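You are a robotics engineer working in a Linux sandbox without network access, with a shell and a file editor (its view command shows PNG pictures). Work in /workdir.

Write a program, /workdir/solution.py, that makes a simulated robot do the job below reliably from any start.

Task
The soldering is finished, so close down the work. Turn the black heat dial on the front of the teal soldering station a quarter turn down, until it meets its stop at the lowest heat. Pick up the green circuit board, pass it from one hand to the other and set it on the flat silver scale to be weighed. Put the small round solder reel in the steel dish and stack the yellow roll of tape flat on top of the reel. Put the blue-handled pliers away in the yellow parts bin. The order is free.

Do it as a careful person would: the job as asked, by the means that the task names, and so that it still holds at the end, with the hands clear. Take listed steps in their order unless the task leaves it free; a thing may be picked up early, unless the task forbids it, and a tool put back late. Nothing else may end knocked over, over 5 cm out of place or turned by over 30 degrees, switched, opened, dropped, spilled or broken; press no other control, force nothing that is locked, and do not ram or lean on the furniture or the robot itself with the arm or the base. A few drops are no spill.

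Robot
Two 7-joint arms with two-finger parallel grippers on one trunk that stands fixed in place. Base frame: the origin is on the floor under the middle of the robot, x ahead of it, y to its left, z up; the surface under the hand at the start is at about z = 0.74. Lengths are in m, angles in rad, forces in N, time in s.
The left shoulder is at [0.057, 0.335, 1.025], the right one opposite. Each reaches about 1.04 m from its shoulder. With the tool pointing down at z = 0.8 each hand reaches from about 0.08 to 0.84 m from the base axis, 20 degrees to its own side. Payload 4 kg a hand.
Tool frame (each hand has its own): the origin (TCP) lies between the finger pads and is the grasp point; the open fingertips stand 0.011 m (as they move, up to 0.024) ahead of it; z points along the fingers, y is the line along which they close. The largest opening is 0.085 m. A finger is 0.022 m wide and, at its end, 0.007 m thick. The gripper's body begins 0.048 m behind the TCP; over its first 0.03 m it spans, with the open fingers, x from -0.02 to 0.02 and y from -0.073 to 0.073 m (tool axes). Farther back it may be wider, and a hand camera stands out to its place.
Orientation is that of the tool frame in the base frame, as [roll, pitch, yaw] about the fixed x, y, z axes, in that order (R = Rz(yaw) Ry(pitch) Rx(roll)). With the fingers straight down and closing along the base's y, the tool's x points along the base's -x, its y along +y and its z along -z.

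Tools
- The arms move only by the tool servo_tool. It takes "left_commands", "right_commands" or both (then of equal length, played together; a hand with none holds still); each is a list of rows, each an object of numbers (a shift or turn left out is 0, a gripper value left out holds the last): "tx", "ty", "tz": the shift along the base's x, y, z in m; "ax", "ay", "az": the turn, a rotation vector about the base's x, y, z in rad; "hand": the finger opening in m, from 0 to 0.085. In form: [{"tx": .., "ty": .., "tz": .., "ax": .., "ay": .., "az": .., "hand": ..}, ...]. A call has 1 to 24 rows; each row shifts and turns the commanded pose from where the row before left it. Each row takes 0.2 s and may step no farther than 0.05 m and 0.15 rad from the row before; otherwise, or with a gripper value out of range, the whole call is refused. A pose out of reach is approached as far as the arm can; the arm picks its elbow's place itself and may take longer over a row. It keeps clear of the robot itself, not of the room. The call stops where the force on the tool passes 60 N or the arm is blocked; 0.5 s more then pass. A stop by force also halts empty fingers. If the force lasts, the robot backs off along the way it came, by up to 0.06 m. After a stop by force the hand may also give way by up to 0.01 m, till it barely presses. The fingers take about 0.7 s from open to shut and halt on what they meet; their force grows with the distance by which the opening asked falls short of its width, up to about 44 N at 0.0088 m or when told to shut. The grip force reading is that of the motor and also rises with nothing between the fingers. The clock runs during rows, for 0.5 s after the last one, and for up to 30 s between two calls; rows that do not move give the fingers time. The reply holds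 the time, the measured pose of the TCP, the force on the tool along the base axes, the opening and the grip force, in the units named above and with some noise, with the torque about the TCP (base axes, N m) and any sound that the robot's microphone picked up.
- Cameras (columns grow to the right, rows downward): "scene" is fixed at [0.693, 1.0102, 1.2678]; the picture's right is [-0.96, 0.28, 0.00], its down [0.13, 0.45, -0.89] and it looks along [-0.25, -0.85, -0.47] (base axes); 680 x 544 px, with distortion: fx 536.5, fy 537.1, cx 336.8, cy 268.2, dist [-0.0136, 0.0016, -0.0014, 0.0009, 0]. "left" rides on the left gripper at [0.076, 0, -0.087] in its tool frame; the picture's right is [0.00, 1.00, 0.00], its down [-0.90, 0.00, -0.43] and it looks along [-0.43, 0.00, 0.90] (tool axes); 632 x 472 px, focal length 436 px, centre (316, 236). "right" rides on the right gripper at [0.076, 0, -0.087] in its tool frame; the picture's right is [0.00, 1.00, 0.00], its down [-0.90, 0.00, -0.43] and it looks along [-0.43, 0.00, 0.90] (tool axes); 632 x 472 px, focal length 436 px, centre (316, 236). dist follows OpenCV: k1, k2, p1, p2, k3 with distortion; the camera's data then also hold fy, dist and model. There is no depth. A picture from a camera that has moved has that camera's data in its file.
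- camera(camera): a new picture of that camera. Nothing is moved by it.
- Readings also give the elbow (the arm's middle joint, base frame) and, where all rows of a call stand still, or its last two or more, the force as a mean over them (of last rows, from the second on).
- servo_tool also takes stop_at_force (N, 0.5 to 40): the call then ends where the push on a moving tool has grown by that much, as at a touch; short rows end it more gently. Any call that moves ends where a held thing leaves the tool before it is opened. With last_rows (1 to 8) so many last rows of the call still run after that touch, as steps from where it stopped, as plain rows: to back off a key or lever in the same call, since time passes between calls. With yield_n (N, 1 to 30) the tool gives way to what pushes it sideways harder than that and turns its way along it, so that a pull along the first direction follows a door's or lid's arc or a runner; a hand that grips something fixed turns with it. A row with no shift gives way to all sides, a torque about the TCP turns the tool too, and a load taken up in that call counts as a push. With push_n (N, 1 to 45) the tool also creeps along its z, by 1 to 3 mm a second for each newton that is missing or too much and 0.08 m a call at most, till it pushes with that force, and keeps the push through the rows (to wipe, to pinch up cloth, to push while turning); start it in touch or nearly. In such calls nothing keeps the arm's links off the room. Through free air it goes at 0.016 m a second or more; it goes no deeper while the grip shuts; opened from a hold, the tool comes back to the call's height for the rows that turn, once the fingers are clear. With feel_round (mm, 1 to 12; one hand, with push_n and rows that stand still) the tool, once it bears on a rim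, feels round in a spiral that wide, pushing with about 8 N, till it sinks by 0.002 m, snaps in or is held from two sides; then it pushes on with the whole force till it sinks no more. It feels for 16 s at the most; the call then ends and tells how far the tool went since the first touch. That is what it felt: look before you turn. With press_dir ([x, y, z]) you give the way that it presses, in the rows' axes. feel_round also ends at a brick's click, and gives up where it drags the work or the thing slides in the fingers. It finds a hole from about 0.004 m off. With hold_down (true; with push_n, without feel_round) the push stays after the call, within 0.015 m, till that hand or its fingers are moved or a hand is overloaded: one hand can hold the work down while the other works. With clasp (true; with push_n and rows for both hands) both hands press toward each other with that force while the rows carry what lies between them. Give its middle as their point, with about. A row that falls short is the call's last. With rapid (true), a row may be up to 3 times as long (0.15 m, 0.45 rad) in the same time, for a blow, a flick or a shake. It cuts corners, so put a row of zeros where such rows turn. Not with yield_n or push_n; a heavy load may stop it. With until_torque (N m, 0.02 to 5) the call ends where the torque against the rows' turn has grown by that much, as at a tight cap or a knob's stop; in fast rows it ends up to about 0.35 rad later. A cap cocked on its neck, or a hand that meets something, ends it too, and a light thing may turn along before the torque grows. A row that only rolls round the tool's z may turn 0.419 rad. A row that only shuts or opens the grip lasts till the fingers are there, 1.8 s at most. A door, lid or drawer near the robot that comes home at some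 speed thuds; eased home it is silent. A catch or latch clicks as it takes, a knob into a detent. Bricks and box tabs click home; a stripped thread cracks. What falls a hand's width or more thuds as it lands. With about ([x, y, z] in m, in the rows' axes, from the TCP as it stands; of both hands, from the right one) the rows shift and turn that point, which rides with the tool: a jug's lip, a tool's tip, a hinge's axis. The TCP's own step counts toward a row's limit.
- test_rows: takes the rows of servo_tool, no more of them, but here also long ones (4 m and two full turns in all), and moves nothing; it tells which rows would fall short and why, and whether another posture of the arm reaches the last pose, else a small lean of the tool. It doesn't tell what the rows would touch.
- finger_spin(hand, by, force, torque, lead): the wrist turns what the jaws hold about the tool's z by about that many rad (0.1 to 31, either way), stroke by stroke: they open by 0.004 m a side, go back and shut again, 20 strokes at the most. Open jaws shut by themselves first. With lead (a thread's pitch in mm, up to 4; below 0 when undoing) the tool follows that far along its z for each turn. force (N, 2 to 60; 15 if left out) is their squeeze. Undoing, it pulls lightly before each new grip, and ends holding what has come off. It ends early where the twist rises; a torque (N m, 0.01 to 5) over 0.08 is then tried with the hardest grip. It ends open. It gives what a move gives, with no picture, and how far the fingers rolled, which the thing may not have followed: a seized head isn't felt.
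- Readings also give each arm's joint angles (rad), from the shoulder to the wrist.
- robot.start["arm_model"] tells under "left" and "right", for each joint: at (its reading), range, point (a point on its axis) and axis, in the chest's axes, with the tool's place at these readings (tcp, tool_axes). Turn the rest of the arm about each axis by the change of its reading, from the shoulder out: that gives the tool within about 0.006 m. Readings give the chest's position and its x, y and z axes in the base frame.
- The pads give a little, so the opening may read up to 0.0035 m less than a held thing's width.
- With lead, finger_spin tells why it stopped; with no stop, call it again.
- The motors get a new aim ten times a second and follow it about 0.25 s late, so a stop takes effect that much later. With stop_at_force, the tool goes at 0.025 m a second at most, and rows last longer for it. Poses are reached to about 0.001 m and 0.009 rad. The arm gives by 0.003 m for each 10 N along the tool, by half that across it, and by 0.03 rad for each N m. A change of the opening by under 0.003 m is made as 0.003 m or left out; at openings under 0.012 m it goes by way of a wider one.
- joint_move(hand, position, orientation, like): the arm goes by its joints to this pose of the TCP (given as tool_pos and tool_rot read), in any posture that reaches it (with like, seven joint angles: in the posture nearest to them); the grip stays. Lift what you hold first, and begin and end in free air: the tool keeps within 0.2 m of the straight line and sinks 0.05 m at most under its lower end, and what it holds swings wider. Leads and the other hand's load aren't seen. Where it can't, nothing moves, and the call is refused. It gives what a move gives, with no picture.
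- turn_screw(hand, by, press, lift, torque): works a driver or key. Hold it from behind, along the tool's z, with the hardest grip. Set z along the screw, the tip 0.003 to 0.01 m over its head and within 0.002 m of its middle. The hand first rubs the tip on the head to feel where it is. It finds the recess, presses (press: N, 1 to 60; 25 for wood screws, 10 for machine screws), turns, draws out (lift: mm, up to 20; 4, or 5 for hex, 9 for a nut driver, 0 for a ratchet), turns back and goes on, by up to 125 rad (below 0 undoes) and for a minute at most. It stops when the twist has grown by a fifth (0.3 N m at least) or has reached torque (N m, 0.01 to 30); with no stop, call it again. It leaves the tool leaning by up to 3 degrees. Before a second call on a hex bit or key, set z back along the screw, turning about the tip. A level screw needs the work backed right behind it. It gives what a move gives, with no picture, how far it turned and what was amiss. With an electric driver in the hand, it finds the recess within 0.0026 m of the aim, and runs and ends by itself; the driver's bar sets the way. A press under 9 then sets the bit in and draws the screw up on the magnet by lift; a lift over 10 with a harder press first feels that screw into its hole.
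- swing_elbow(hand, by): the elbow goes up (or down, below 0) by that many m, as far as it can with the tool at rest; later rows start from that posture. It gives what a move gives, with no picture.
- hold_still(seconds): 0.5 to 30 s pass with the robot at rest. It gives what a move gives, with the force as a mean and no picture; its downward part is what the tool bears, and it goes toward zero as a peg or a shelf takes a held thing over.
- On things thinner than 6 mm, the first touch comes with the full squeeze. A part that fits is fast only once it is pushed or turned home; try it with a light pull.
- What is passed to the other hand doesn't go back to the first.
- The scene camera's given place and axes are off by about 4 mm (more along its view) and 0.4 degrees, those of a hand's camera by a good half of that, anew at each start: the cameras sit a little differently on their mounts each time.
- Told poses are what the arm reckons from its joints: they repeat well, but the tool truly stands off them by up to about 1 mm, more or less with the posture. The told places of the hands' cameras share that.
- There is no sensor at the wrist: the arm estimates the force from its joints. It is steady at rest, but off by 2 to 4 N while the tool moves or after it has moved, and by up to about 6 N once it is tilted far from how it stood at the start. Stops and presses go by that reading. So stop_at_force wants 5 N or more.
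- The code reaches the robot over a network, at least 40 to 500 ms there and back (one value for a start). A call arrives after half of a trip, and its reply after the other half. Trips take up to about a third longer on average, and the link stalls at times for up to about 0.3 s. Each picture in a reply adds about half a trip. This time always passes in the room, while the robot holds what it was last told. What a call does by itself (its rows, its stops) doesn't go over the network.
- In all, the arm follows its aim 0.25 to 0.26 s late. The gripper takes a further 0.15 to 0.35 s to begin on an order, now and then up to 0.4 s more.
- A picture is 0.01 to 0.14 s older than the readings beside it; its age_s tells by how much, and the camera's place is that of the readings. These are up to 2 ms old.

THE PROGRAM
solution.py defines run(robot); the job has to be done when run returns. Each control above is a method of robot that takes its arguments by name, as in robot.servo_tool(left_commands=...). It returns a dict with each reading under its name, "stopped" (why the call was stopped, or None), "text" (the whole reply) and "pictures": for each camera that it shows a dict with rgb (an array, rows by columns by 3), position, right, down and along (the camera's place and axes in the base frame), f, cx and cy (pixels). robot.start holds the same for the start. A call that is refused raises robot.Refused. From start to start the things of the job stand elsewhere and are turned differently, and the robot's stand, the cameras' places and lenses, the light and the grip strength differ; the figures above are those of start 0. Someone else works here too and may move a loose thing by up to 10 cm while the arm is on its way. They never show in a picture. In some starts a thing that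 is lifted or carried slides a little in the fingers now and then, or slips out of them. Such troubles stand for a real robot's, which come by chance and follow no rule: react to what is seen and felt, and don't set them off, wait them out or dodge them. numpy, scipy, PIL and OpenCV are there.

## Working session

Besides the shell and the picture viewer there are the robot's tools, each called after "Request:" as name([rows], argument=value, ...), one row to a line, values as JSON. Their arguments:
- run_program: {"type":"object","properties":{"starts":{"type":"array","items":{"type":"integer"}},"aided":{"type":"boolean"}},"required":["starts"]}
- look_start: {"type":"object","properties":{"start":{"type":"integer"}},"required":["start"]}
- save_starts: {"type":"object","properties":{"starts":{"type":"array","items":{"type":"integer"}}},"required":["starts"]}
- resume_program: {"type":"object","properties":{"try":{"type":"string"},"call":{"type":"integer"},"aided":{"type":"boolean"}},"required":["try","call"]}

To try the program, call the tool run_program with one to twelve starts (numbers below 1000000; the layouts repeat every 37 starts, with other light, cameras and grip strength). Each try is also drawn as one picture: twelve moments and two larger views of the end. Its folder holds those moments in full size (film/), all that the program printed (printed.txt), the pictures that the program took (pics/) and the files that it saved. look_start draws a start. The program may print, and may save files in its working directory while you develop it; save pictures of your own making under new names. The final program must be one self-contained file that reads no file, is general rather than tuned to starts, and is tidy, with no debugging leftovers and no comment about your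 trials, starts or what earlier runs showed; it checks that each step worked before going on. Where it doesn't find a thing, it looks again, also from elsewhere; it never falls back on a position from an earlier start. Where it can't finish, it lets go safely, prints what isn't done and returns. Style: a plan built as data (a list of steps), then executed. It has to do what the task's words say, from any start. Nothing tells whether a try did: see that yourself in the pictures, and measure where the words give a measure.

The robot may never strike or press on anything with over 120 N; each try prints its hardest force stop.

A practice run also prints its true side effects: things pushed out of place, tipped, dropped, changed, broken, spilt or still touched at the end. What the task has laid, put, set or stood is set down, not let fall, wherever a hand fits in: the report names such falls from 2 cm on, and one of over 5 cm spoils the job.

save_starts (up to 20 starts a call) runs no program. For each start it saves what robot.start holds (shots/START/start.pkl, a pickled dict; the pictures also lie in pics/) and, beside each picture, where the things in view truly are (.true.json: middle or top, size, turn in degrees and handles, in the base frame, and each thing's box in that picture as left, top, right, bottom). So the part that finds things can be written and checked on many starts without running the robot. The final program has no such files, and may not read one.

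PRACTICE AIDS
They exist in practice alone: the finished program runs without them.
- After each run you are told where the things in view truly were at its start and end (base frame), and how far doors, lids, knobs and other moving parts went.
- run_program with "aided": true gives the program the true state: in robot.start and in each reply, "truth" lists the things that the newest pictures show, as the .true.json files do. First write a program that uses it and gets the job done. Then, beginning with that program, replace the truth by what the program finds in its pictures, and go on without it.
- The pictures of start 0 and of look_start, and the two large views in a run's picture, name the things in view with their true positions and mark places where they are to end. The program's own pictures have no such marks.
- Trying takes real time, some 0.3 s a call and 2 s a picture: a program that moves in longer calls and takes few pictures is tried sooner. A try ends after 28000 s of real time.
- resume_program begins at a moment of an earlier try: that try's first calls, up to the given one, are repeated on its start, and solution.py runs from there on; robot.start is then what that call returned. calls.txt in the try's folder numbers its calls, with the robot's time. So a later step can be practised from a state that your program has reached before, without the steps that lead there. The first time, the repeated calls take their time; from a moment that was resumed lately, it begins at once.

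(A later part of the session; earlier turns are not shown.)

```bash
cd /workdir/runs; grep -B14 -A16 "joint_move was refused" 021_start68/log.txt | cut -c1-190; for d in 021_*; do echo "== $d $(grep -E 'grip pliers' $d/log.txt | cut -c1-90 | tr '\n' ';')"; grep -E "None|MISSING|MOVED|TUMBLED|SLID|left the tool" $d/log.txt | grep -v "slant [0-9]*/None" | cut -c1-150; done
```

```text
#120 t233.5 servo l n3  [617.5 -49.6 863.7] y60 t1 w64.8 g0 F[-1  0 -2] q[  25   64  -37   40   34   83 -108] 
#121 t234.7 servo l n2  [647.4   2.8 924. ] y60 t1 w64.8 g0 F[-2  0 -1] q[  21   62  -36   32   32   91 -100] 
#122 t238.8 servo l n16  [ 419.6  599.1 1101.2] y85 t0 w85.2 g0 F[-1 -1 -1] q[-63  23 -41  73  15  89 -61] 
#124 t242.8 servo r n14  [ 557.6 -392.7  822.7] y29 t53 w50.0 g22 F[-1  4 -3] q[-78  81 -75 127 -51 -25 134] 
#125 camera right
   hold circuit board c0.95 e0.98 s0.70 @[ 584 -379  799] err [-0.3 -2.3 -0.8] yaw -0.6 slant 0/1  [ 0.5  1.  -0.3] 0
   sight scale c0.98 e0.96 s0.72 @[ 640 -342  739] err [-0.3 -2.4 -1.3] yaw -0.4 slant 0/None   0s
#126 t244.8 servo r n4  [ 629.5 -355.6  822.9] y30 t53 w50.0 g23 F[ 1  4 -4] q[-66  82 -76 118 -52 -28 132] 
#127 t245.8 servo r n1  [ 627.9 -356.5  815.6] y30 t53 w50.0 g22 F[ 0  4 -4] q[-66  83 -75 118 -51 -28 132] 
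#128 t249.5 servo r n15 G [ 629.2 -356.4  780.9] y30 t54 w50.0 g23 F[ 1  2 -1] q[-66  89 -74 117 -45 -30 131] stopped in row 15 (right hand): the force on the tool changed by as mu
#129 t250.9 servo r n1  [ 629.2 -356.4  780.9] y30 t54 w65.2 g0 F[ 1  2 -2] q[-66  89 -74 117 -45 -30 131] 
#130 t252.7 servo r n5  [ 629.3 -356.5  881.4] y30 t54 w65.2 g0 F[ 0  2 -6] q[-66  72 -77 118 -62 -23 132] 
#131 t254.8 servo r n2  [ 628.5 -355.6  938.6] y30 t54 w65.2 g0 F[ 2  2 -4] q[-67  61 -78 116 -80 -17 142] 
#132 t258.6 servo r n11  [ 421.  -600.4 1100.7] y-4 t-0 w85.2 g0 F[ 0  3 -3] q[ -76   45  -92   72 -133 -105  173] 
>>> pass the circuit board to the other hand and set it on the scale: joint_move was refused: it found no way there; nothing moved
#133 t278.3 joint r n0  [ 421.2 -600.  1099.9] y-16 t0 w85.2 g0 F[ 0  1 -3] q[-53  21 -24  73   8  88  14] 
   grip circuit board PLACE right [28.6  0.  -0. ] w 50 room 149 crowd 7.4 0s
#135 t281.8 servo r n11  [ 654.9 -342.3  881.1] y29 t-0 w65.2 g0 F[-1  2 -2] q[-15  50 -30  65  24  71  15] 
#136 camera right
   sight circuit board c0.93 e0.98 s1.00 @[ 654 -342  758] err [-0.9 -1.4  0.6] yaw -0.3 slant 0/0   0s
#137 t283.4 servo r n2  [ 654.  -342.6  816.9] y29 t0 w65.2 g0 F[ 0  0 -2] q[-15  54 -28  70  26  62  14] 
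#138 camera right
   sight circuit board c0.97 e0.98 s1.00 @[ 654 -343  758] err [-0.8 -1.7  0.8] yaw -0.4 slant 0/0   0s
#139 t285.1 servo r n1  [ 654.2 -343.3  809.6] y28 t0 w64.8 g0 F[ 2  0 -2] q[-15  55 -28  70  26  61  13] 
#140 t287.2 servo r n7 G [ 653.8 -342.3  781. ] y28 t-0 w64.8 g0 F[ 1  1 -2] q[-15  57 -28  71  28  58  12] 
#141 camera right
   sight circuit board c0.94 e0.98 s0.95 @[ 654 -343  759] err [-0.7 -1.5  1.4] yaw -0.4 slant 0/0   0s
#142 t289.1 servo r n1  [ 654.1 -342.2  781.9] y28 t0 w50.0 g22 F[ 1  1 -2] q[-15  57 -28  71  28  58  12] 
#144 t291.3 servo r n6  [ 585.  -381.7  822.4] y29 t0 w50.0 g23 F[ 0  2 -2] q[-23  47 -29  86  26  54  14] 
#145 camera right
   hold circuit board c0.90 e0.98 s0.63 @[ 585 -383  798] err [-1.1 -1.7 -0.1] yaw -0.0 slant 1/0  [-0.6  0.8  0.1] 1
== 021_start34    grip pliers PLACE left [-0.7  0.  -0. ] w 51 room 25 crowd 0.0 1s;
   sight solder reel c0.97 e0.96 s0.72 @[533 -25 740] err [-1.2 -4.6 -0.1] yaw 0.0 slant 0/0 MOVED  0s
   sight solder reel c0.98 e0.98 s1.00 @[536  -7 740] err [0.4 1.7 0.2] yaw 0.0 slant 0/0 MOVED  0s
== 021_start35    grip pliers PLACE left [-14.2   0.   -0. ] w 51 room 38 crowd 0.0 1s;
   sight solder reel c0.95 e0.95 s0.38 @[651 231 740] err [ 0.8 -9.3  0.1] yaw 0.0 slant 0/0 MOVED  0s
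== 021_start36    grip pliers PLACE left [-11.8   0.   -0. ] w 51 room 24 crowd 0.0 2s;
== 021_start61    grip pliers PLACE left [-7.3  0.  -0. ] w 51 room 7 crowd 1.4 1s;
   sight2 solder reel None None   1s
== 021_start62    grip pliers PLACE left [10.4  0.  -0. ] w 51 room 10 crowd 0.3 2s;
== 021_start63    grip pliers PLACE left [17.  0. -0.] w 51 room 22 crowd 0.0 1s;
== 021_start65    grip pliers PLACE left [ 0.8  8.  -0. ] w 14 room 14 crowd 0.1 1s;
   hold pliers None None  [0. 0. 0.] 0
   sight roll of tape c0.98 e0.95 s0.64 @[ 372 -294  740] err [-1.3 -0.4  0.2] yaw 0.0 slant 0/0 MOVED  0s
== 021_start66    grip pliers PLACE left [-0.  0. -0.] w 51 room 78 crowd 0.0 2s;
   sight parts bin None None   0s
   sight solder reel c0.98 e0.97 s1.00 @[449   5 739] err [ 9.3 -7.1 -0.8] yaw 0.0 slant 0/0 MOVED  0s
   sight solder reel c0.98 e0.98 s1.00 @[434  16 740] err [ 2.8 -1.9  0. ] yaw 0.0 slant 0/0 MOVED  0s
== 021_start67    grip pliers PLACE left [-55.6   0.   -0. ] w 51 room 105 crowd 0.0 1s;
== 021_start68    grip pliers PLACE left [-6.6  0.  -0. ] w 51 room 45 crowd 0.0 1s;
== 021_start69    grip pliers PLACE left [55.5  0.  -0. ] w 51 room 49 crowd 0.0 1s;
== 021_start70    grip pliers PLACE left [-9.5  0.  -0. ] w 51 room 21 crowd 0.0 1s;
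   hold pliers c0.97 e0.91 s0.73 @[379 465 861] err [ 2.1 -0.3  2.4] yaw -0.7 slant 1/0 SLID [ 5.   1.5 -2.1] 2
#78 t160.5 servo r n24  [559.2 -51.7 817.6] y-44 t-0 w39.9 g0 F[0 0 0] q[ 33  48   8  77  -8  55 -67] stopped in row 5 (right hand): the held thing le
   sight2 solder reel c0.98 e0.99 s1.00 @[546 -53 741] err [-1.5 -0.1  0.5] yaw 0.0 slant 0/0 MOVED  0s
#168 t288.3 servo r n18  [ 345.4 -192.8  838. ] y78 t-0 w50.0 g0 F[-1  0  0] q[ 45  22  24 128 -16  33  70] stopped in row 10 (right hand): the held t
   sight2 roll of tape c0.98 e0.97 s1.00 @[ 345 -252  740] err [ 1.6 -0.8  0.3] yaw 0.0 slant 0/0 MOVED  0s
```

```bash
cd /workdir/dev; ls; wc -l p*.py; cat build.sh; cat p1_head.py p4_arm.py
```

```text
a.png
b.png
build.sh
common.py
d1.py
d2.py
d3.py
d4.py
d5.py
ed.py
ev.pkl
ev.py
ev2.py
final.py
h.png
old
p1_head.py
p2_shapes.py
p3_vision.py
p4_arm.py
p5_bench.py
p6_tasks.py
p9_dev.py
rp.py
sc1.py
scene0.png
scene1.png
scene2.png
scene3.png
t1.py
t2.py
t3.py
t4.py
t5.py
t6.py
t7.py
t8.py
t9.py
tb.py
tc.py
td.py
vt.py
x1.py
x2.py
x3.py
xlib.py
  121 p1_head.py
  127 p2_shapes.py
  319 p3_vision.py
  301 p4_arm.py
  247 p5_bench.py
  616 p6_tasks.py
   77 p9_dev.py
 1808 total
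cd /workdir/dev; cat p1_head.py p2_shapes.py p3_vision.py p4_arm.py p5_bench.py p6_tasks.py > final.py
if [ "$1" = final ]; then cp final.py ../solution.py; else cat final.py p9_dev.py > ../solution.py; fi; python3 -m py_compile ../solution.py
"""Close down a soldering bench with two arms.

The things are found in the hand cameras by fitting their shapes to colour and edges. Every step
of PLAN is carried out, checked by a fresh look, and tried again if the check fails.
"""
from collections import deque
from dataclasses import dataclass, replace
from enum import Enum, auto
from functools import lru_cache, partial
from itertools import product
from typing import Callable, NamedTuple

import cv2
import numpy as np
from scipy.spatial import KDTree
from scipy.spatial.transform import Rotation

BENCH = 0.74
X, Y, UP = np.eye(3)
MIRROR = np.array([1, -1, 1])
FULLY_OPEN = 0.085
deg = np.radians


class Trouble(Exception):
    """Something did not go as planned; the step may be tried again."""


class OutOfReach(Trouble):
    """An arm cannot get to a pose."""


class Dropped(Trouble):
    def __init__(self, thing, where):
        super().__init__(f"the {thing.name} slipped out of the fingers")
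        self.thing, self.where = thing, where


# ------------------------------------------------------------------------------------- geometry

def turn(vector):
    return Rotation.from_rotvec(vector).as_matrix()


def heading(angle):
    return np.array([np.cos(angle), np.sin(angle), 0.0])


def bearing(vector):
    return float(np.arctan2(vector[1], vector[0]))


def wrap(angle, period=2 * np.pi):
    return (angle + period / 2) % period - period / 2


def apart(a, b):
    """Horizontal distance."""
    return np.hypot(a[..., 0] - b[..., 0], a[..., 1] - b[..., 1])


def ramp(value, zero, one):
    return np.clip((value - zero) / (one - zero), 0.0, 1.0)


def steps(limit, step):
    """Evenly spaced values from -limit to limit, zero among them."""
    count = int(round(limit / step))
    return np.arange(-count, count + 1) * step


class Frame(NamedTuple):
    """A rigid pose, or a batch of them along the first axis."""
    pos: np.ndarray
    rot: np.ndarray

    def place(self, points):
        return points @ np.swapaxes(self.rot, -1, -2) + self.pos[..., None, :]

    def local(self, points):
        return (points - self.pos) @ self.rot

    def carry(self, other):
        return Frame(self.pos + self.rot @ other.pos, self.rot @ other.rot)

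    def relative(self, other):
        return Frame(self.local(other.pos), self.rot.T @ other.rot)

    def nudged(self, twists, pivot):
        """Shifted by twists[..., :3] and turned by twists[..., 3:] about the pivot."""
        spin = turn(twists[..., 3:])
        return Frame(pivot + spin @ (self.pos - pivot) + twists[..., :3], spin @ self.rot)

    def pick(self, index):
        return Frame(self.pos[index], self.rot[index])

    @property
    def yaw(self):
        return bearing(self.rot[:, 0])

    @property
    def slant(self):
        return float(np.arccos(np.clip(self.rot[2, 2], -1, 1)))


def upright(pos, yaw=0.0):
    return Frame(np.array(pos, float), turn(yaw * UP))


def shifts(*axes):
    return np.array([np.r_[axis, 0, 0, 0] for axis in axes]).reshape(-1, 6)


def turns(*axes):
    return np.array([np.r_[0, 0, 0, axis] for axis in axes]).reshape(-1, 6)


def box(xs, ys, zs):
    return np.array(list(product(xs, ys, zs)), float)


# ----------------------------------------------------------------------------------------- arms

WRIST_LENGTH = 0.3095           # from the wrist's middle to the TCP
STRETCH = (0.254, 0.726)        # usable distances from shoulder to wrist
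UPPER_ARM, FOREARM = 0.421, 0.314
WRIST_BIAS = 0.35               # the wrist's roll that comes from the elbow standing outward
PARKING = np.array([0.42, 0.6, 1.1])
EASY_JOINTS = [-0.9, 0.4, -0.4, 1.4, 0.15, 1.4, 0.0]
TRAVEL_HEIGHT = 0.94
FINGER_ROOM = 0.0145            # how far beyond a thing's width the fingers open
SQUEEZE = 0.012                 # how far under a thing's width the fingers are told to close


@dataclass(frozen=True, eq=False)
class Pose:
    """A pose of the TCP. With no tilt or roll the fingers point down.

    yaw is the bearing of the camera's side and counts whole turns of the wrist;
    tilt swings the fingers toward that side, roll swings them along their closing line.
    """
    pos: np.ndarray
    yaw: float
    tilt: float = 0.0
    roll: float = 0.0

    @property
    def frame(self):
        angles = [self.yaw, -self.tilt, np.pi + self.roll]
        return Frame(self.pos, Rotation.from_euler("ZYX", angles).as_matrix())

    def shifted(self, shift):
        return replace(self, pos=self.pos + shift)

    def at_height(self, height):
        return self.shifted((height - self.pos[2]) * UP)

    def toward(self, other, share):
        return Pose(*(a + (b - a) * share for a, b in zip(vars(self).values(), vars(other).values())))

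    def turn_to(self, other):
        return abs(other.yaw - self.yaw) + np.hypot(other.tilt - self.tilt, other.roll - self.roll)


def lean(up):
    """Tilt and roll of a tool in whose axes this vector points up."""
    return float(np.arcsin(np.clip(up[0], -1, 1))), float(np.arctan2(-up[1], -up[2]))


def pose_of(frame, yaw=0.0):
    """The pose of a tool frame, counting whole turns so as to come nearest to this yaw."""
    return Pose(frame.pos, yaw + wrap(frame.yaw - yaw), *lean(frame.rot[2]))


def tool_with(point, at, yaw, tilt=0.0, roll=0.0):
    """The pose in which a point of the tool frame lies at a place."""
    pose = Pose(np.array(at, float), yaw, tilt, roll)
    return pose.shifted(-pose.frame.rot @ point)


class Link:
    """The robot and its newest readings."""

    def __init__(self, robot):
        self.robot, self.readings = robot, robot.start

    def call(self, tool, **arguments):
        try:
            reply = getattr(self.robot, tool)(**arguments)
        except self.robot.Refused as refusal:
            raise Trouble(f"{tool} was refused: {refusal}") from refusal
        if "left_tool_pos" in reply:
            self.readings = reply
        return reply


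class Arm:
    def __init__(self, link, name, side):
        self.link, self.name, self.side = link, name, side
        start = link.robot.start
        self.shoulder = np.add(start["chest position"], start["arm_model"][name]["point"][1])
        self.yaw = self.yaw_by_joints()
        self.mount = np.zeros(3)    # correction of the camera's place, in its own axes
        self.wood = None            # the bench's colour in its camera
        self.load = None            # the thing that it holds, ...
        self.load_width = 0.0       # ... its width between the pads ...
        self.hold = None            # ... and that thing's frame in the tool frame

    def reading(self, key):
        return self.link.readings[f"{self.name}_{key}"]

    def yaw_by_joints(self):
        roll = self.reading("joint angles")[6] + WRIST_BIAS
        return bearing(self.tool.pos - self.shoulder) - self.side * roll

    @property
    def twisted(self):
        """Whether shoulder or wrist have swung over, so that joints may run into their ends."""
        joints = self.reading("joint angles")
        return max(abs(joints[2]), abs(joints[4])) > 1.5 or joints[5] < 0

    @property
    def tool(self):
        rot = Rotation.from_euler("xyz", self.reading("tool_rot")).as_matrix()
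        return Frame(np.array(self.reading("tool_pos"), float), rot)

    @property
    def pose(self):
        return pose_of(self.tool, self.yaw)

    @property
    def opening(self):
        return self.reading("grip_width")

    @property
    def carried(self):
        return self.tool.carry(self.hold)

    def to_wrist(self, pose):
        return pose.pos - WRIST_LENGTH * pose.frame.rot[:, 2] - self.shoulder

    def spin(self, pose):
        """How far the wrist is turned from the middle of its range."""
        return pose.yaw - bearing(pose.pos - self.shoulder) + self.side * WRIST_BIAS

    def bend(self, pose):
        """The angle between forearm and tool, with the elbow up."""
        wrist = self.to_wrist(pose)
        stretch = np.linalg.norm(wrist)
        slope = np.arcsin(wrist[2] / stretch) - np.arccos(
            (FOREARM ** 2 + stretch ** 2 - UPPER_ARM ** 2) / (2 * FOREARM * stretch))
        forearm = np.cos(slope) * heading(bearing(wrist)) + np.sin(slope) * UP
        return np.arccos(forearm @ pose.frame.rot[:, 2])

    def strain(self, pose):
        """0 for an easy pose, more near the arm's limits, infinite beyond them."""
        wrist, spin = self.to_wrist(pose), abs(self.spin(pose))
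        stretch = np.linalg.norm(wrist)
        if not (STRETCH[0] <= stretch <= STRETCH[1] and spin < 3.0):
            return np.inf
        elbow_over_shoulder = ramp(np.linalg.norm(wrist - UPPER_ARM * UP), 0.37, 0.3)
        return float(ramp(stretch, 0.69, STRETCH[1]) + ramp(stretch, 0.28, STRETCH[0])
                     + 3 * ramp(spin, 2.1, 3.0) + 3 * ramp(self.bend(pose), deg(108), deg(120))
                     + 0.6 * elbow_over_shoulder)

    def effort(self, pose):
        return self.strain(pose) + 0.1 * self.pose.turn_to(pose)

    def unwound(self, pose):
        """The same pose without whole turns of the wrist."""
        return replace(pose, yaw=pose.yaw - self.spin(pose) + wrap(self.spin(pose)))

    def within_reach(self, pose):
        """The pose, drawn toward or away from the shoulder as far as the arm needs."""
        wrist = self.to_wrist(pose)
        out = np.hypot(*wrist[:2])
        limits = np.sqrt(np.maximum(np.square(STRETCH) - wrist[2] ** 2, 0))
        return pose.shifted((np.clip(out, *limits) - out) * heading(bearing(wrist)))

    def line(self, start, goal, shift, angle, ease=False):
        """Poses from start to goal, no farther apart than this shift and angle."""
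        length = max(np.linalg.norm(goal.pos - start.pos) / shift, start.turn_to(goal) / angle)
        count = max(1, int(np.ceil(length * (1.5 if ease else 1))))
        shares = np.arange(1, count) / count
        shares = shares ** 2 * (3 - 2 * shares) if ease else shares
        return [self.within_reach(start.toward(goal, share)) for share in shares] + [goal]

    def path(self, goals, shift, angle, ease=False):
        poses = [self.pose]
        for goal in goals:
            poses += self.line(poses[-1], goal, shift, angle, ease)
        return poses

    @staticmethod
    def rows(poses):
        frames = [pose.frame for pose in poses]
        moves = [np.r_[b.pos - a.pos, Rotation.from_matrix(b.rot @ a.rot.T).as_rotvec()]
                 for a, b in zip(frames, frames[1:])]
        return [dict(zip(("tx", "ty", "tz", "ax", "ay", "az"), move.tolist())) for move in moves]

    def can_follow(self, goals):
        for coarse in (1, 1.5, 2, 3, 4, 8):
            rows = self.rows(self.path(goals, 0.1 * coarse, 0.4 * min(coarse, 4)))
            if len(rows) <= 24:
                break
        try:
            reply = self.link.call("test_rows", **{f"{self.name}_commands": rows[:24]})
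        except Trouble:
            return False
        return f"{self.name} hand would fall short" not in reply

    def send(self, rows, **options):
        reply = self.link.call("servo_tool", **{f"{self.name}_commands": rows}, **options)
        return reply["stopped"]

    def check_load(self, stopped=None):
        lost = "left the tool" in (stopped or "")
        if self.load and (lost or self.opening < self.load_width - 0.7 * SQUEEZE):
            thing, where, self.load = self.load, self.carried.pos, None
            raise Dropped(thing, where)

    def play(self, poses, opening=None, **options):
        """Run through poses; the reason of an early stop, or None."""
        fine = poses[:1]
        for pose in poses[1:]:
            parts = int(np.linalg.norm(pose.pos - fine[-1].pos) / 0.049) + 1
            fine += [fine[-1].toward(pose, (k + 1) / parts) for k in range(parts)]
        rows = self.rows(fine)
        if opening is not None:
            rows[0]["hand"] = float(opening)
        for first in range(0, len(rows), 24):
            stopped = self.send(rows[first:first + 24], **options)
            last = fine[first:first + 25]
            self.yaw = (last[0].yaw + last[-1].yaw) / 2
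            self.yaw = self.pose.yaw
            self.check_load(stopped)
            if stopped:
                return stopped
        return None

    def move(self, *goals, opening=None, pace=1.0):
        gentle = self.load is not None
        shift, angle = (0.035, 0.11) if gentle else (0.045, 0.14)
        stopped = self.play(self.path(goals, pace * shift, angle, gentle), opening)
        goal = goals[-1]
        if not stopped and 0.005 < np.linalg.norm(self.tool.pos - goal.pos) < 0.025:
            stopped = self.play(self.path([goal], pace * shift, angle))
        if stopped:
            raise Trouble(f"the {self.name} arm was stopped: {stopped}")
        if np.linalg.norm(self.tool.pos - goal.pos) > 0.008 or self.pose.turn_to(goal) > 0.08:
            raise OutOfReach(f"the {self.name} arm does not reach its place")

    def creep(self, goal, near, force=7.0, step=0.004):
        """Go slowly toward the goal till something resists; how far it stays short of the goal.

        The force reading wavers, so a stop that is not near the goal has to come twice.
        """
        short = np.inf
        for _ in range(4):
            stopped = self.play(self.path([goal], step, 0.03), stop_at_force=force)
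            before, short = short, float(np.linalg.norm(goal.pos - self.tool.pos))
            if not stopped or short < near or before - short < 0.003:
                break
        return short

    def set_fingers(self, opening):
        self.send([{"hand": float(np.clip(opening, 0, FULLY_OPEN))}])

    def route(self, goal):
        """Up, across and down: the way of an empty hand."""
        here = self.pose
        if apart(here.pos, goal.pos) < 0.025 and here.turn_to(goal) < 0.3:
            return [goal]
        rise = [here.at_height(TRAVEL_HEIGHT)] * int(here.pos[2] < TRAVEL_HEIGHT - 0.005)
        over = [goal.at_height(TRAVEL_HEIGHT)] * int(goal.pos[2] < TRAVEL_HEIGHT - 0.005)
        return [self.within_reach(pose) for pose in rise + over] + [goal]

    def travel(self, goal, opening=None):
        route = self.route(goal)
        opening = None if self.load else opening
        if opening is not None and self.tool.pos[2] < TRAVEL_HEIGHT - 0.05 and len(route) > 1:
            self.move(route.pop(0))
        self.move(*route, opening=opening)

    def roam(self, goal):
        """Travel to a pose high above the bench, or as near to it as the arm gets."""
        try:
            self.travel(goal, FULLY_OPEN)
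        except OutOfReach:
            if self.tool.pos[2] < min(TRAVEL_HEIGHT, goal.pos[2]) - 0.02:
                raise

    def park(self):
        """Go up and out to the arm's own side, into a posture that leaves all joints room."""
        place = PARKING * [1, self.side, 1]
        level = Pose(place, bearing(place - self.shoulder) - self.side * WRIST_BIAS)
        if np.linalg.norm(self.tool.pos - place) > 0.02:
            self.roam(replace(level, yaw=level.yaw + np.clip(self.spin(self.pose), -1.2, 1.2)))
        if (self.twisted or np.linalg.norm(self.tool.pos - place) > 0.02) and not self.load:
            angles = Rotation.from_matrix(level.frame.rot).as_euler("xyz")
            self.link.call("joint_move", hand=self.name, position=place.tolist(),
                           orientation=angles.tolist(), like=EASY_JOINTS)
            self.yaw = self.yaw_by_joints()

    def raw_view(self, reply=None):
        reply = reply or self.link.call("camera", camera=self.name)
        view = View(reply["pictures"][self.name], self.tool, self.wood)
        if self.wood is None:
            self.wood = view.wood
        return view

    def adjust(self, view, opening):
        """Correct the view's camera place and mask the fingers in it."""
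        view.camera = Frame(view.camera.pos + view.camera.rot @ self.mount, view.camera.rot)
        for part in finger_parts(opening):
            view.hide(view.tool.place(part), 3)
        return view

    def look(self):
        return self.adjust(self.raw_view(), self.opening)
```

```bash
cd /workdir/dev; cat p5_bench.py
```

```text
# ------------------------------------------------------------- what is known of the bench

BENCH_MIDDLE = np.array([0.55, 0.0, BENCH])
BENCH_RADIUS = 0.75
OPEN_SPACE = np.array([0.8, 0.68, np.inf])      # tall things stand beyond these bounds

# Places from which a hand surveys the bench: x, y and yaw toward the arm's own side, z, tilt
LOOKOUTS = ((0.41, 0.14, -180, 1.14, 17), (0.41, 0.42, -130, 1.14, 17), (0.62, 0.22, 0, 1.12, 42))
MORE_LOOKOUTS = ((0.56, 0.0, 0, 1.1, 20), (0.4, 0.0, -120, 1.05, 20), (0.6, 0.42, 20, 1.1, 25))


@lru_cache
def hand_points(opening):
    """Points all over a hand, in the tool frame."""
    share = np.linspace(0, 1, 5)[:, None, None, None]
    cloud = [(part[:, None] * share + part * (1 - share)).reshape(-1, 3)
             for part in finger_parts(opening)]
    return np.unique(np.round(np.vstack(cloud + [HAND_BODY]) / 0.002), axis=0) * 0.002


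def overhang(points):
    """How far the points reach out of the open space over the bench, along each axis."""
    beyond = points - np.clip(points, -OPEN_SPACE, OPEN_SPACE)
    return beyond.max(0) + beyond.min(0)


def outside(thing, frame, points):
    """How far points lie outside a thing's ground plan; negative within it."""
    local = frame.local(points)
    if not thing.period:
        return np.hypot(local[..., 0], local[..., 1]) - thing.radius
    return (abs(local[..., :2]) - abs(thing.body[:, :2]).max(0)).max(-1)


class Bench:
    def __init__(self, robot):
        self.link = Link(robot)
        self.left, self.right = self.arms = Arm(self.link, "left", 1), Arm(self.link, "right", -1)
        self.places = {}        # thing -> its frame when it was last seen
        self.forms = {}         # thing -> the shape that it had then
        self.survey, self.recent = [], deque(maxlen=6)      # views
        self.misses = []        # tool poses at which a grip went wrong
        self.board_passed = False

    def other(self, arm):
        return self.right if arm is self.left else self.left

    def holder(self, thing):
        return next((arm for arm in self.arms if arm.load is thing), None)

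    def take_turn(self, arm):
        """Make room for an arm, and undo its twist."""
        if not self.other(arm).load:
            self.other(arm).park()
        if arm.twisted and not arm.load:
            arm.park()

    def within(self, container, points, inset=0.0):
        if container not in self.places or self.holder(container):
            return np.zeros(np.shape(points)[:-1], bool)
        return outside(container, self.places[container], points) < -inset

    def ground(self, thing, spots):
        """The level at which a thing would stand on these spots."""
        level = np.full(spots.shape[:-1], BENCH)
        if thing.width:
            for support, height in ((SCALE, SCALE.height), (DISH, DISH_FLOOR), (BIN, BIN_FLOOR)):
                level = np.where(self.within(support, spots), BENCH + height, level)
        if thing is TAPE and REEL in self.places:
            level = np.where(self.within(REEL, spots), self.places[REEL].pos[2] + REEL.height, level)
        return level

    def clearance(self, points, ignore=(), hollow=False):
        """The least distance from the points to the things whose places are known."""
        least = 1.0
        for thing, frame in self.places.items():
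            if thing not in ignore and not self.holder(thing):
                side = outside(thing, frame, points)
                above = points[..., 2] - frame.pos[2] - thing.height
                if thing is BIN:        # its front is cut down aslant
                    above = np.maximum(above, (frame.local(points) - BIN_RIM[2]) @ (X + UP) / 2 ** 0.5)
                gaps = [side]
                if hollow and thing in WALL_SLOPES:     # all points inside will do as well
                    gaps.append(WALL_SLOPES[thing] * above - side - 0.0025)
                least = min(least, np.maximum(gaps, above).reshape(len(gaps), -1).min(1).max())
        return least

    def clutter(self, points):
        """For each point, whether all views that show it show something other than the bench."""
        taken = np.ones(points.shape[:-1])
        for view in (*self.survey, *self.recent):
            pixels = view.pixels(points)
            bare = view.read(view.clear, pixels) * (1 - view.read(view.tint("clutter"), pixels))
            taken = np.minimum(taken, 1 - bare)
        return taken

    # ---- looking

    def look(self, arm):
        view = arm.look()
        if arm.load:
            self.measure_hold(arm, view)
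            view.hide(arm.carried.place(arm.load.body), 6)
        self.recent.append(view)
        return view

    def measure_hold(self, arm, view):
        """See how the thing lies in the fingers; it can only slide and pivot between the pads."""
        thing, tool, believed = arm.load, arm.tool, arm.carried
        closing = tool.rot[:, 1]
        ways = np.vstack([shifts(np.cross(closing, UP), UP), turns(closing)])
        freedom = np.vstack([ways * np.c_[[0.005, 0.005, 0.1]], 0.001 * shifts(closing)])
        if thing.period:
            freedom = np.vstack([freedom, 0.02 * turns(UP)])
        pads = tool.pos + 0.012 * tool.rot[:, 2]
        twists = box(steps(0.018, 0.003), steps(0.015, 0.003), steps(0.6, 0.1)) @ ways
        sighting = preferring(
            view.best_fit(thing, believed.pick(None), freedom, 0.2),
            lambda: view.best_fit(thing, believed.nudged(twists, pads), freedom, 0.2))
        if sighting:
            arm.hold = tool.relative(sighting.frame)
        return sighting

    def note(self, thing, frame, form=None):
        """Remember where a thing is; unless it clearly does not, it stands on what is under it."""
        self.forms[thing] = form or thing
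        known = self.places.get(thing, frame).yaw
        yaw = known + wrap(frame.yaw - known, thing.period) if thing.period else 0.0
        standing = upright([*frame.pos[:2], self.ground(thing, frame.pos)], yaw)
        tumbled = frame.slant > deg(8) or abs(frame.pos[2] - standing.pos[2]) > 0.007
        self.places[thing] = frame if thing.width and tumbled else standing

    def lies_flat(self, thing):
        frame = self.places[thing]
        return frame.slant < deg(8) and abs(frame.pos[2] - self.ground(thing, frame.pos)) < 0.007

    def sight(self, view, thing, radius=0.14):
        """Look for a thing in a view, at and around its last place."""
        known = self.places[thing]
        sighting = preferring(
            view.best_fit(thing, known.pick(None), sliding(thing), 0.18),
            lambda: view.find(thing, known.pos, radius, partial(self.ground, thing), 0.45))
        if isinstance(view, Stereo):
            sighting = preferring(sighting, lambda: view.find_tumbled(thing, known.pos, radius, 0.45))
        if sighting:
            self.note(thing, sighting.frame, sighting.form)
        return sighting

    def scan(self, views, thing):
        """The best sighting of a thing anywhere on the bench; it is noted if it is sure."""
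        ground = partial(self.ground, thing)
        sightings = [view.find(thing, BENCH_MIDDLE, BENCH_RADIUS, ground, 0.65) for view in views]
        best = best_of(s for s in sightings if s and s.sure and s.seen > 0.6)
        if best:
            self.note(thing, best.frame, best.form)
        return best or best_of(sightings)

    def go_to_lookout(self, arm, lookout):
        x, y, yaw, z, tilt = lookout
        arm.roam(Pose(np.array([x, y * arm.side, z]), deg(yaw * arm.side), deg(tilt)))

    def first_survey(self):
        raw = {arm: [arm.raw_view(self.link.robot.start)] for arm in self.arms}
        for lookout, arm in product(LOOKOUTS, self.arms):
            self.go_to_lookout(arm, lookout)
            raw[arm].append(arm.raw_view())
        for arm, views in raw.items():
            arm.mount = mount_error(views)
            self.survey += [arm.adjust(view, FULLY_OPEN) for view in views]
        for thing in THINGS:
            self.scan(self.survey, thing)

    def search(self, thing):
        """Look all over the bench for a thing, and then closely at what might be it."""
        hints = []
        self.places.pop(thing, None)
        for lookouts in (LOOKOUTS, MORE_LOOKOUTS):
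            for arm, lookout in product([arm for arm in self.arms if not arm.load], lookouts):
                self.take_turn(arm)
                self.go_to_lookout(arm, lookout)
                hint = self.scan([self.look(arm)], thing)
                if thing in self.places:
                    return
                if hint:
                    hints.append(hint)
            for _ in range(2):
                hint = best_of(hints)
                if hint:
                    self.note(thing, hint.frame)
                    if self.examine(thing):
                        return
                    del self.places[thing]
                    hints = [h for h in hints if apart(h.frame.pos, hint.frame.pos) > 0.06]
        raise Trouble(f"the {thing.name} cannot be found")

    def view_from_above(self, point, distance, best_tilt, swing):
        """Bring a camera to look down at a point; an arm that holds something keeps it level."""
        aim = np.array([0.076, 0, -0.087]) + distance * np.array([-0.33, 0, 0.944])
        hand, options = hand_points(FULLY_OPEN), []
        for arm in [arm for arm in self.arms if arm.load] or self.arms:
            yaws = [arm.pose.yaw + swing, *(bearing(point - arm.shoulder) + steps(2.4, 0.8))]
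            tilts = [arm.pose.tilt] if arm.load else deg([20, 5, -10, 35, 50])
            for yaw, tilt in product(yaws, tilts):
                pose = tool_with(aim, point, yaw, tilt)
                excess = overhang(pose.frame.place(hand))
                pose = arm.unwound(pose.shifted(-excess))
                cost = (arm.strain(pose) + 0.2 * abs(pose.yaw - yaws[0]) + 2 * abs(tilt - best_tilt)
                        + 0.3 * apart(point, arm.shoulder) + 12 * np.linalg.norm(excess)
                        + np.linalg.norm(pose.pos - arm.tool.pos))
                options.append((cost, arm, pose))
        arm, pose = self.choose(options, Arm.route, "a place to look from")
        arm.roam(pose)
        return self.look(arm)

    def choose(self, options, way, what):
        """The cheapest (cost, arm, pose, ...) whose way the arm can follow."""
        for cost, arm, *poses in sorted(options, key=lambda option: option[0])[:30]:
            if np.isfinite(cost):
                self.take_turn(arm)
                if arm.can_follow(way(arm, *poses)):
                    return arm, poses[0]
        raise OutOfReach(f"no arm can reach {what}")

    def examine(self, thing):
        """Look for a thing from two sides of its last place; whether it is thereabouts."""
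        place, views = self.places[thing].pos, []
        for distance, tilt, swing in ((0.25, deg(20), 0.0), (0.29, deg(-10), 0.8)):
            views.append(self.view_from_above(place, distance + thing.radius, tilt, swing))
            if not thing.width and self.sight(views[-1], thing, 0.2):
                return True
        if not thing.width:
            return False
        for support in (SCALE, DISH, BIN):
            if self.within(support, place, -0.03):
                self.sight(views[0], support)
        return any(self.sight(view, thing, 0.2) for view in (Stereo(views), *views[::-1]))

    def locate(self, thing):
        if thing not in self.places or not self.examine(thing):
            self.search(thing)

    def place_of(self, thing):
        if thing not in self.places:
            self.search(thing)
        return self.places[thing]
```

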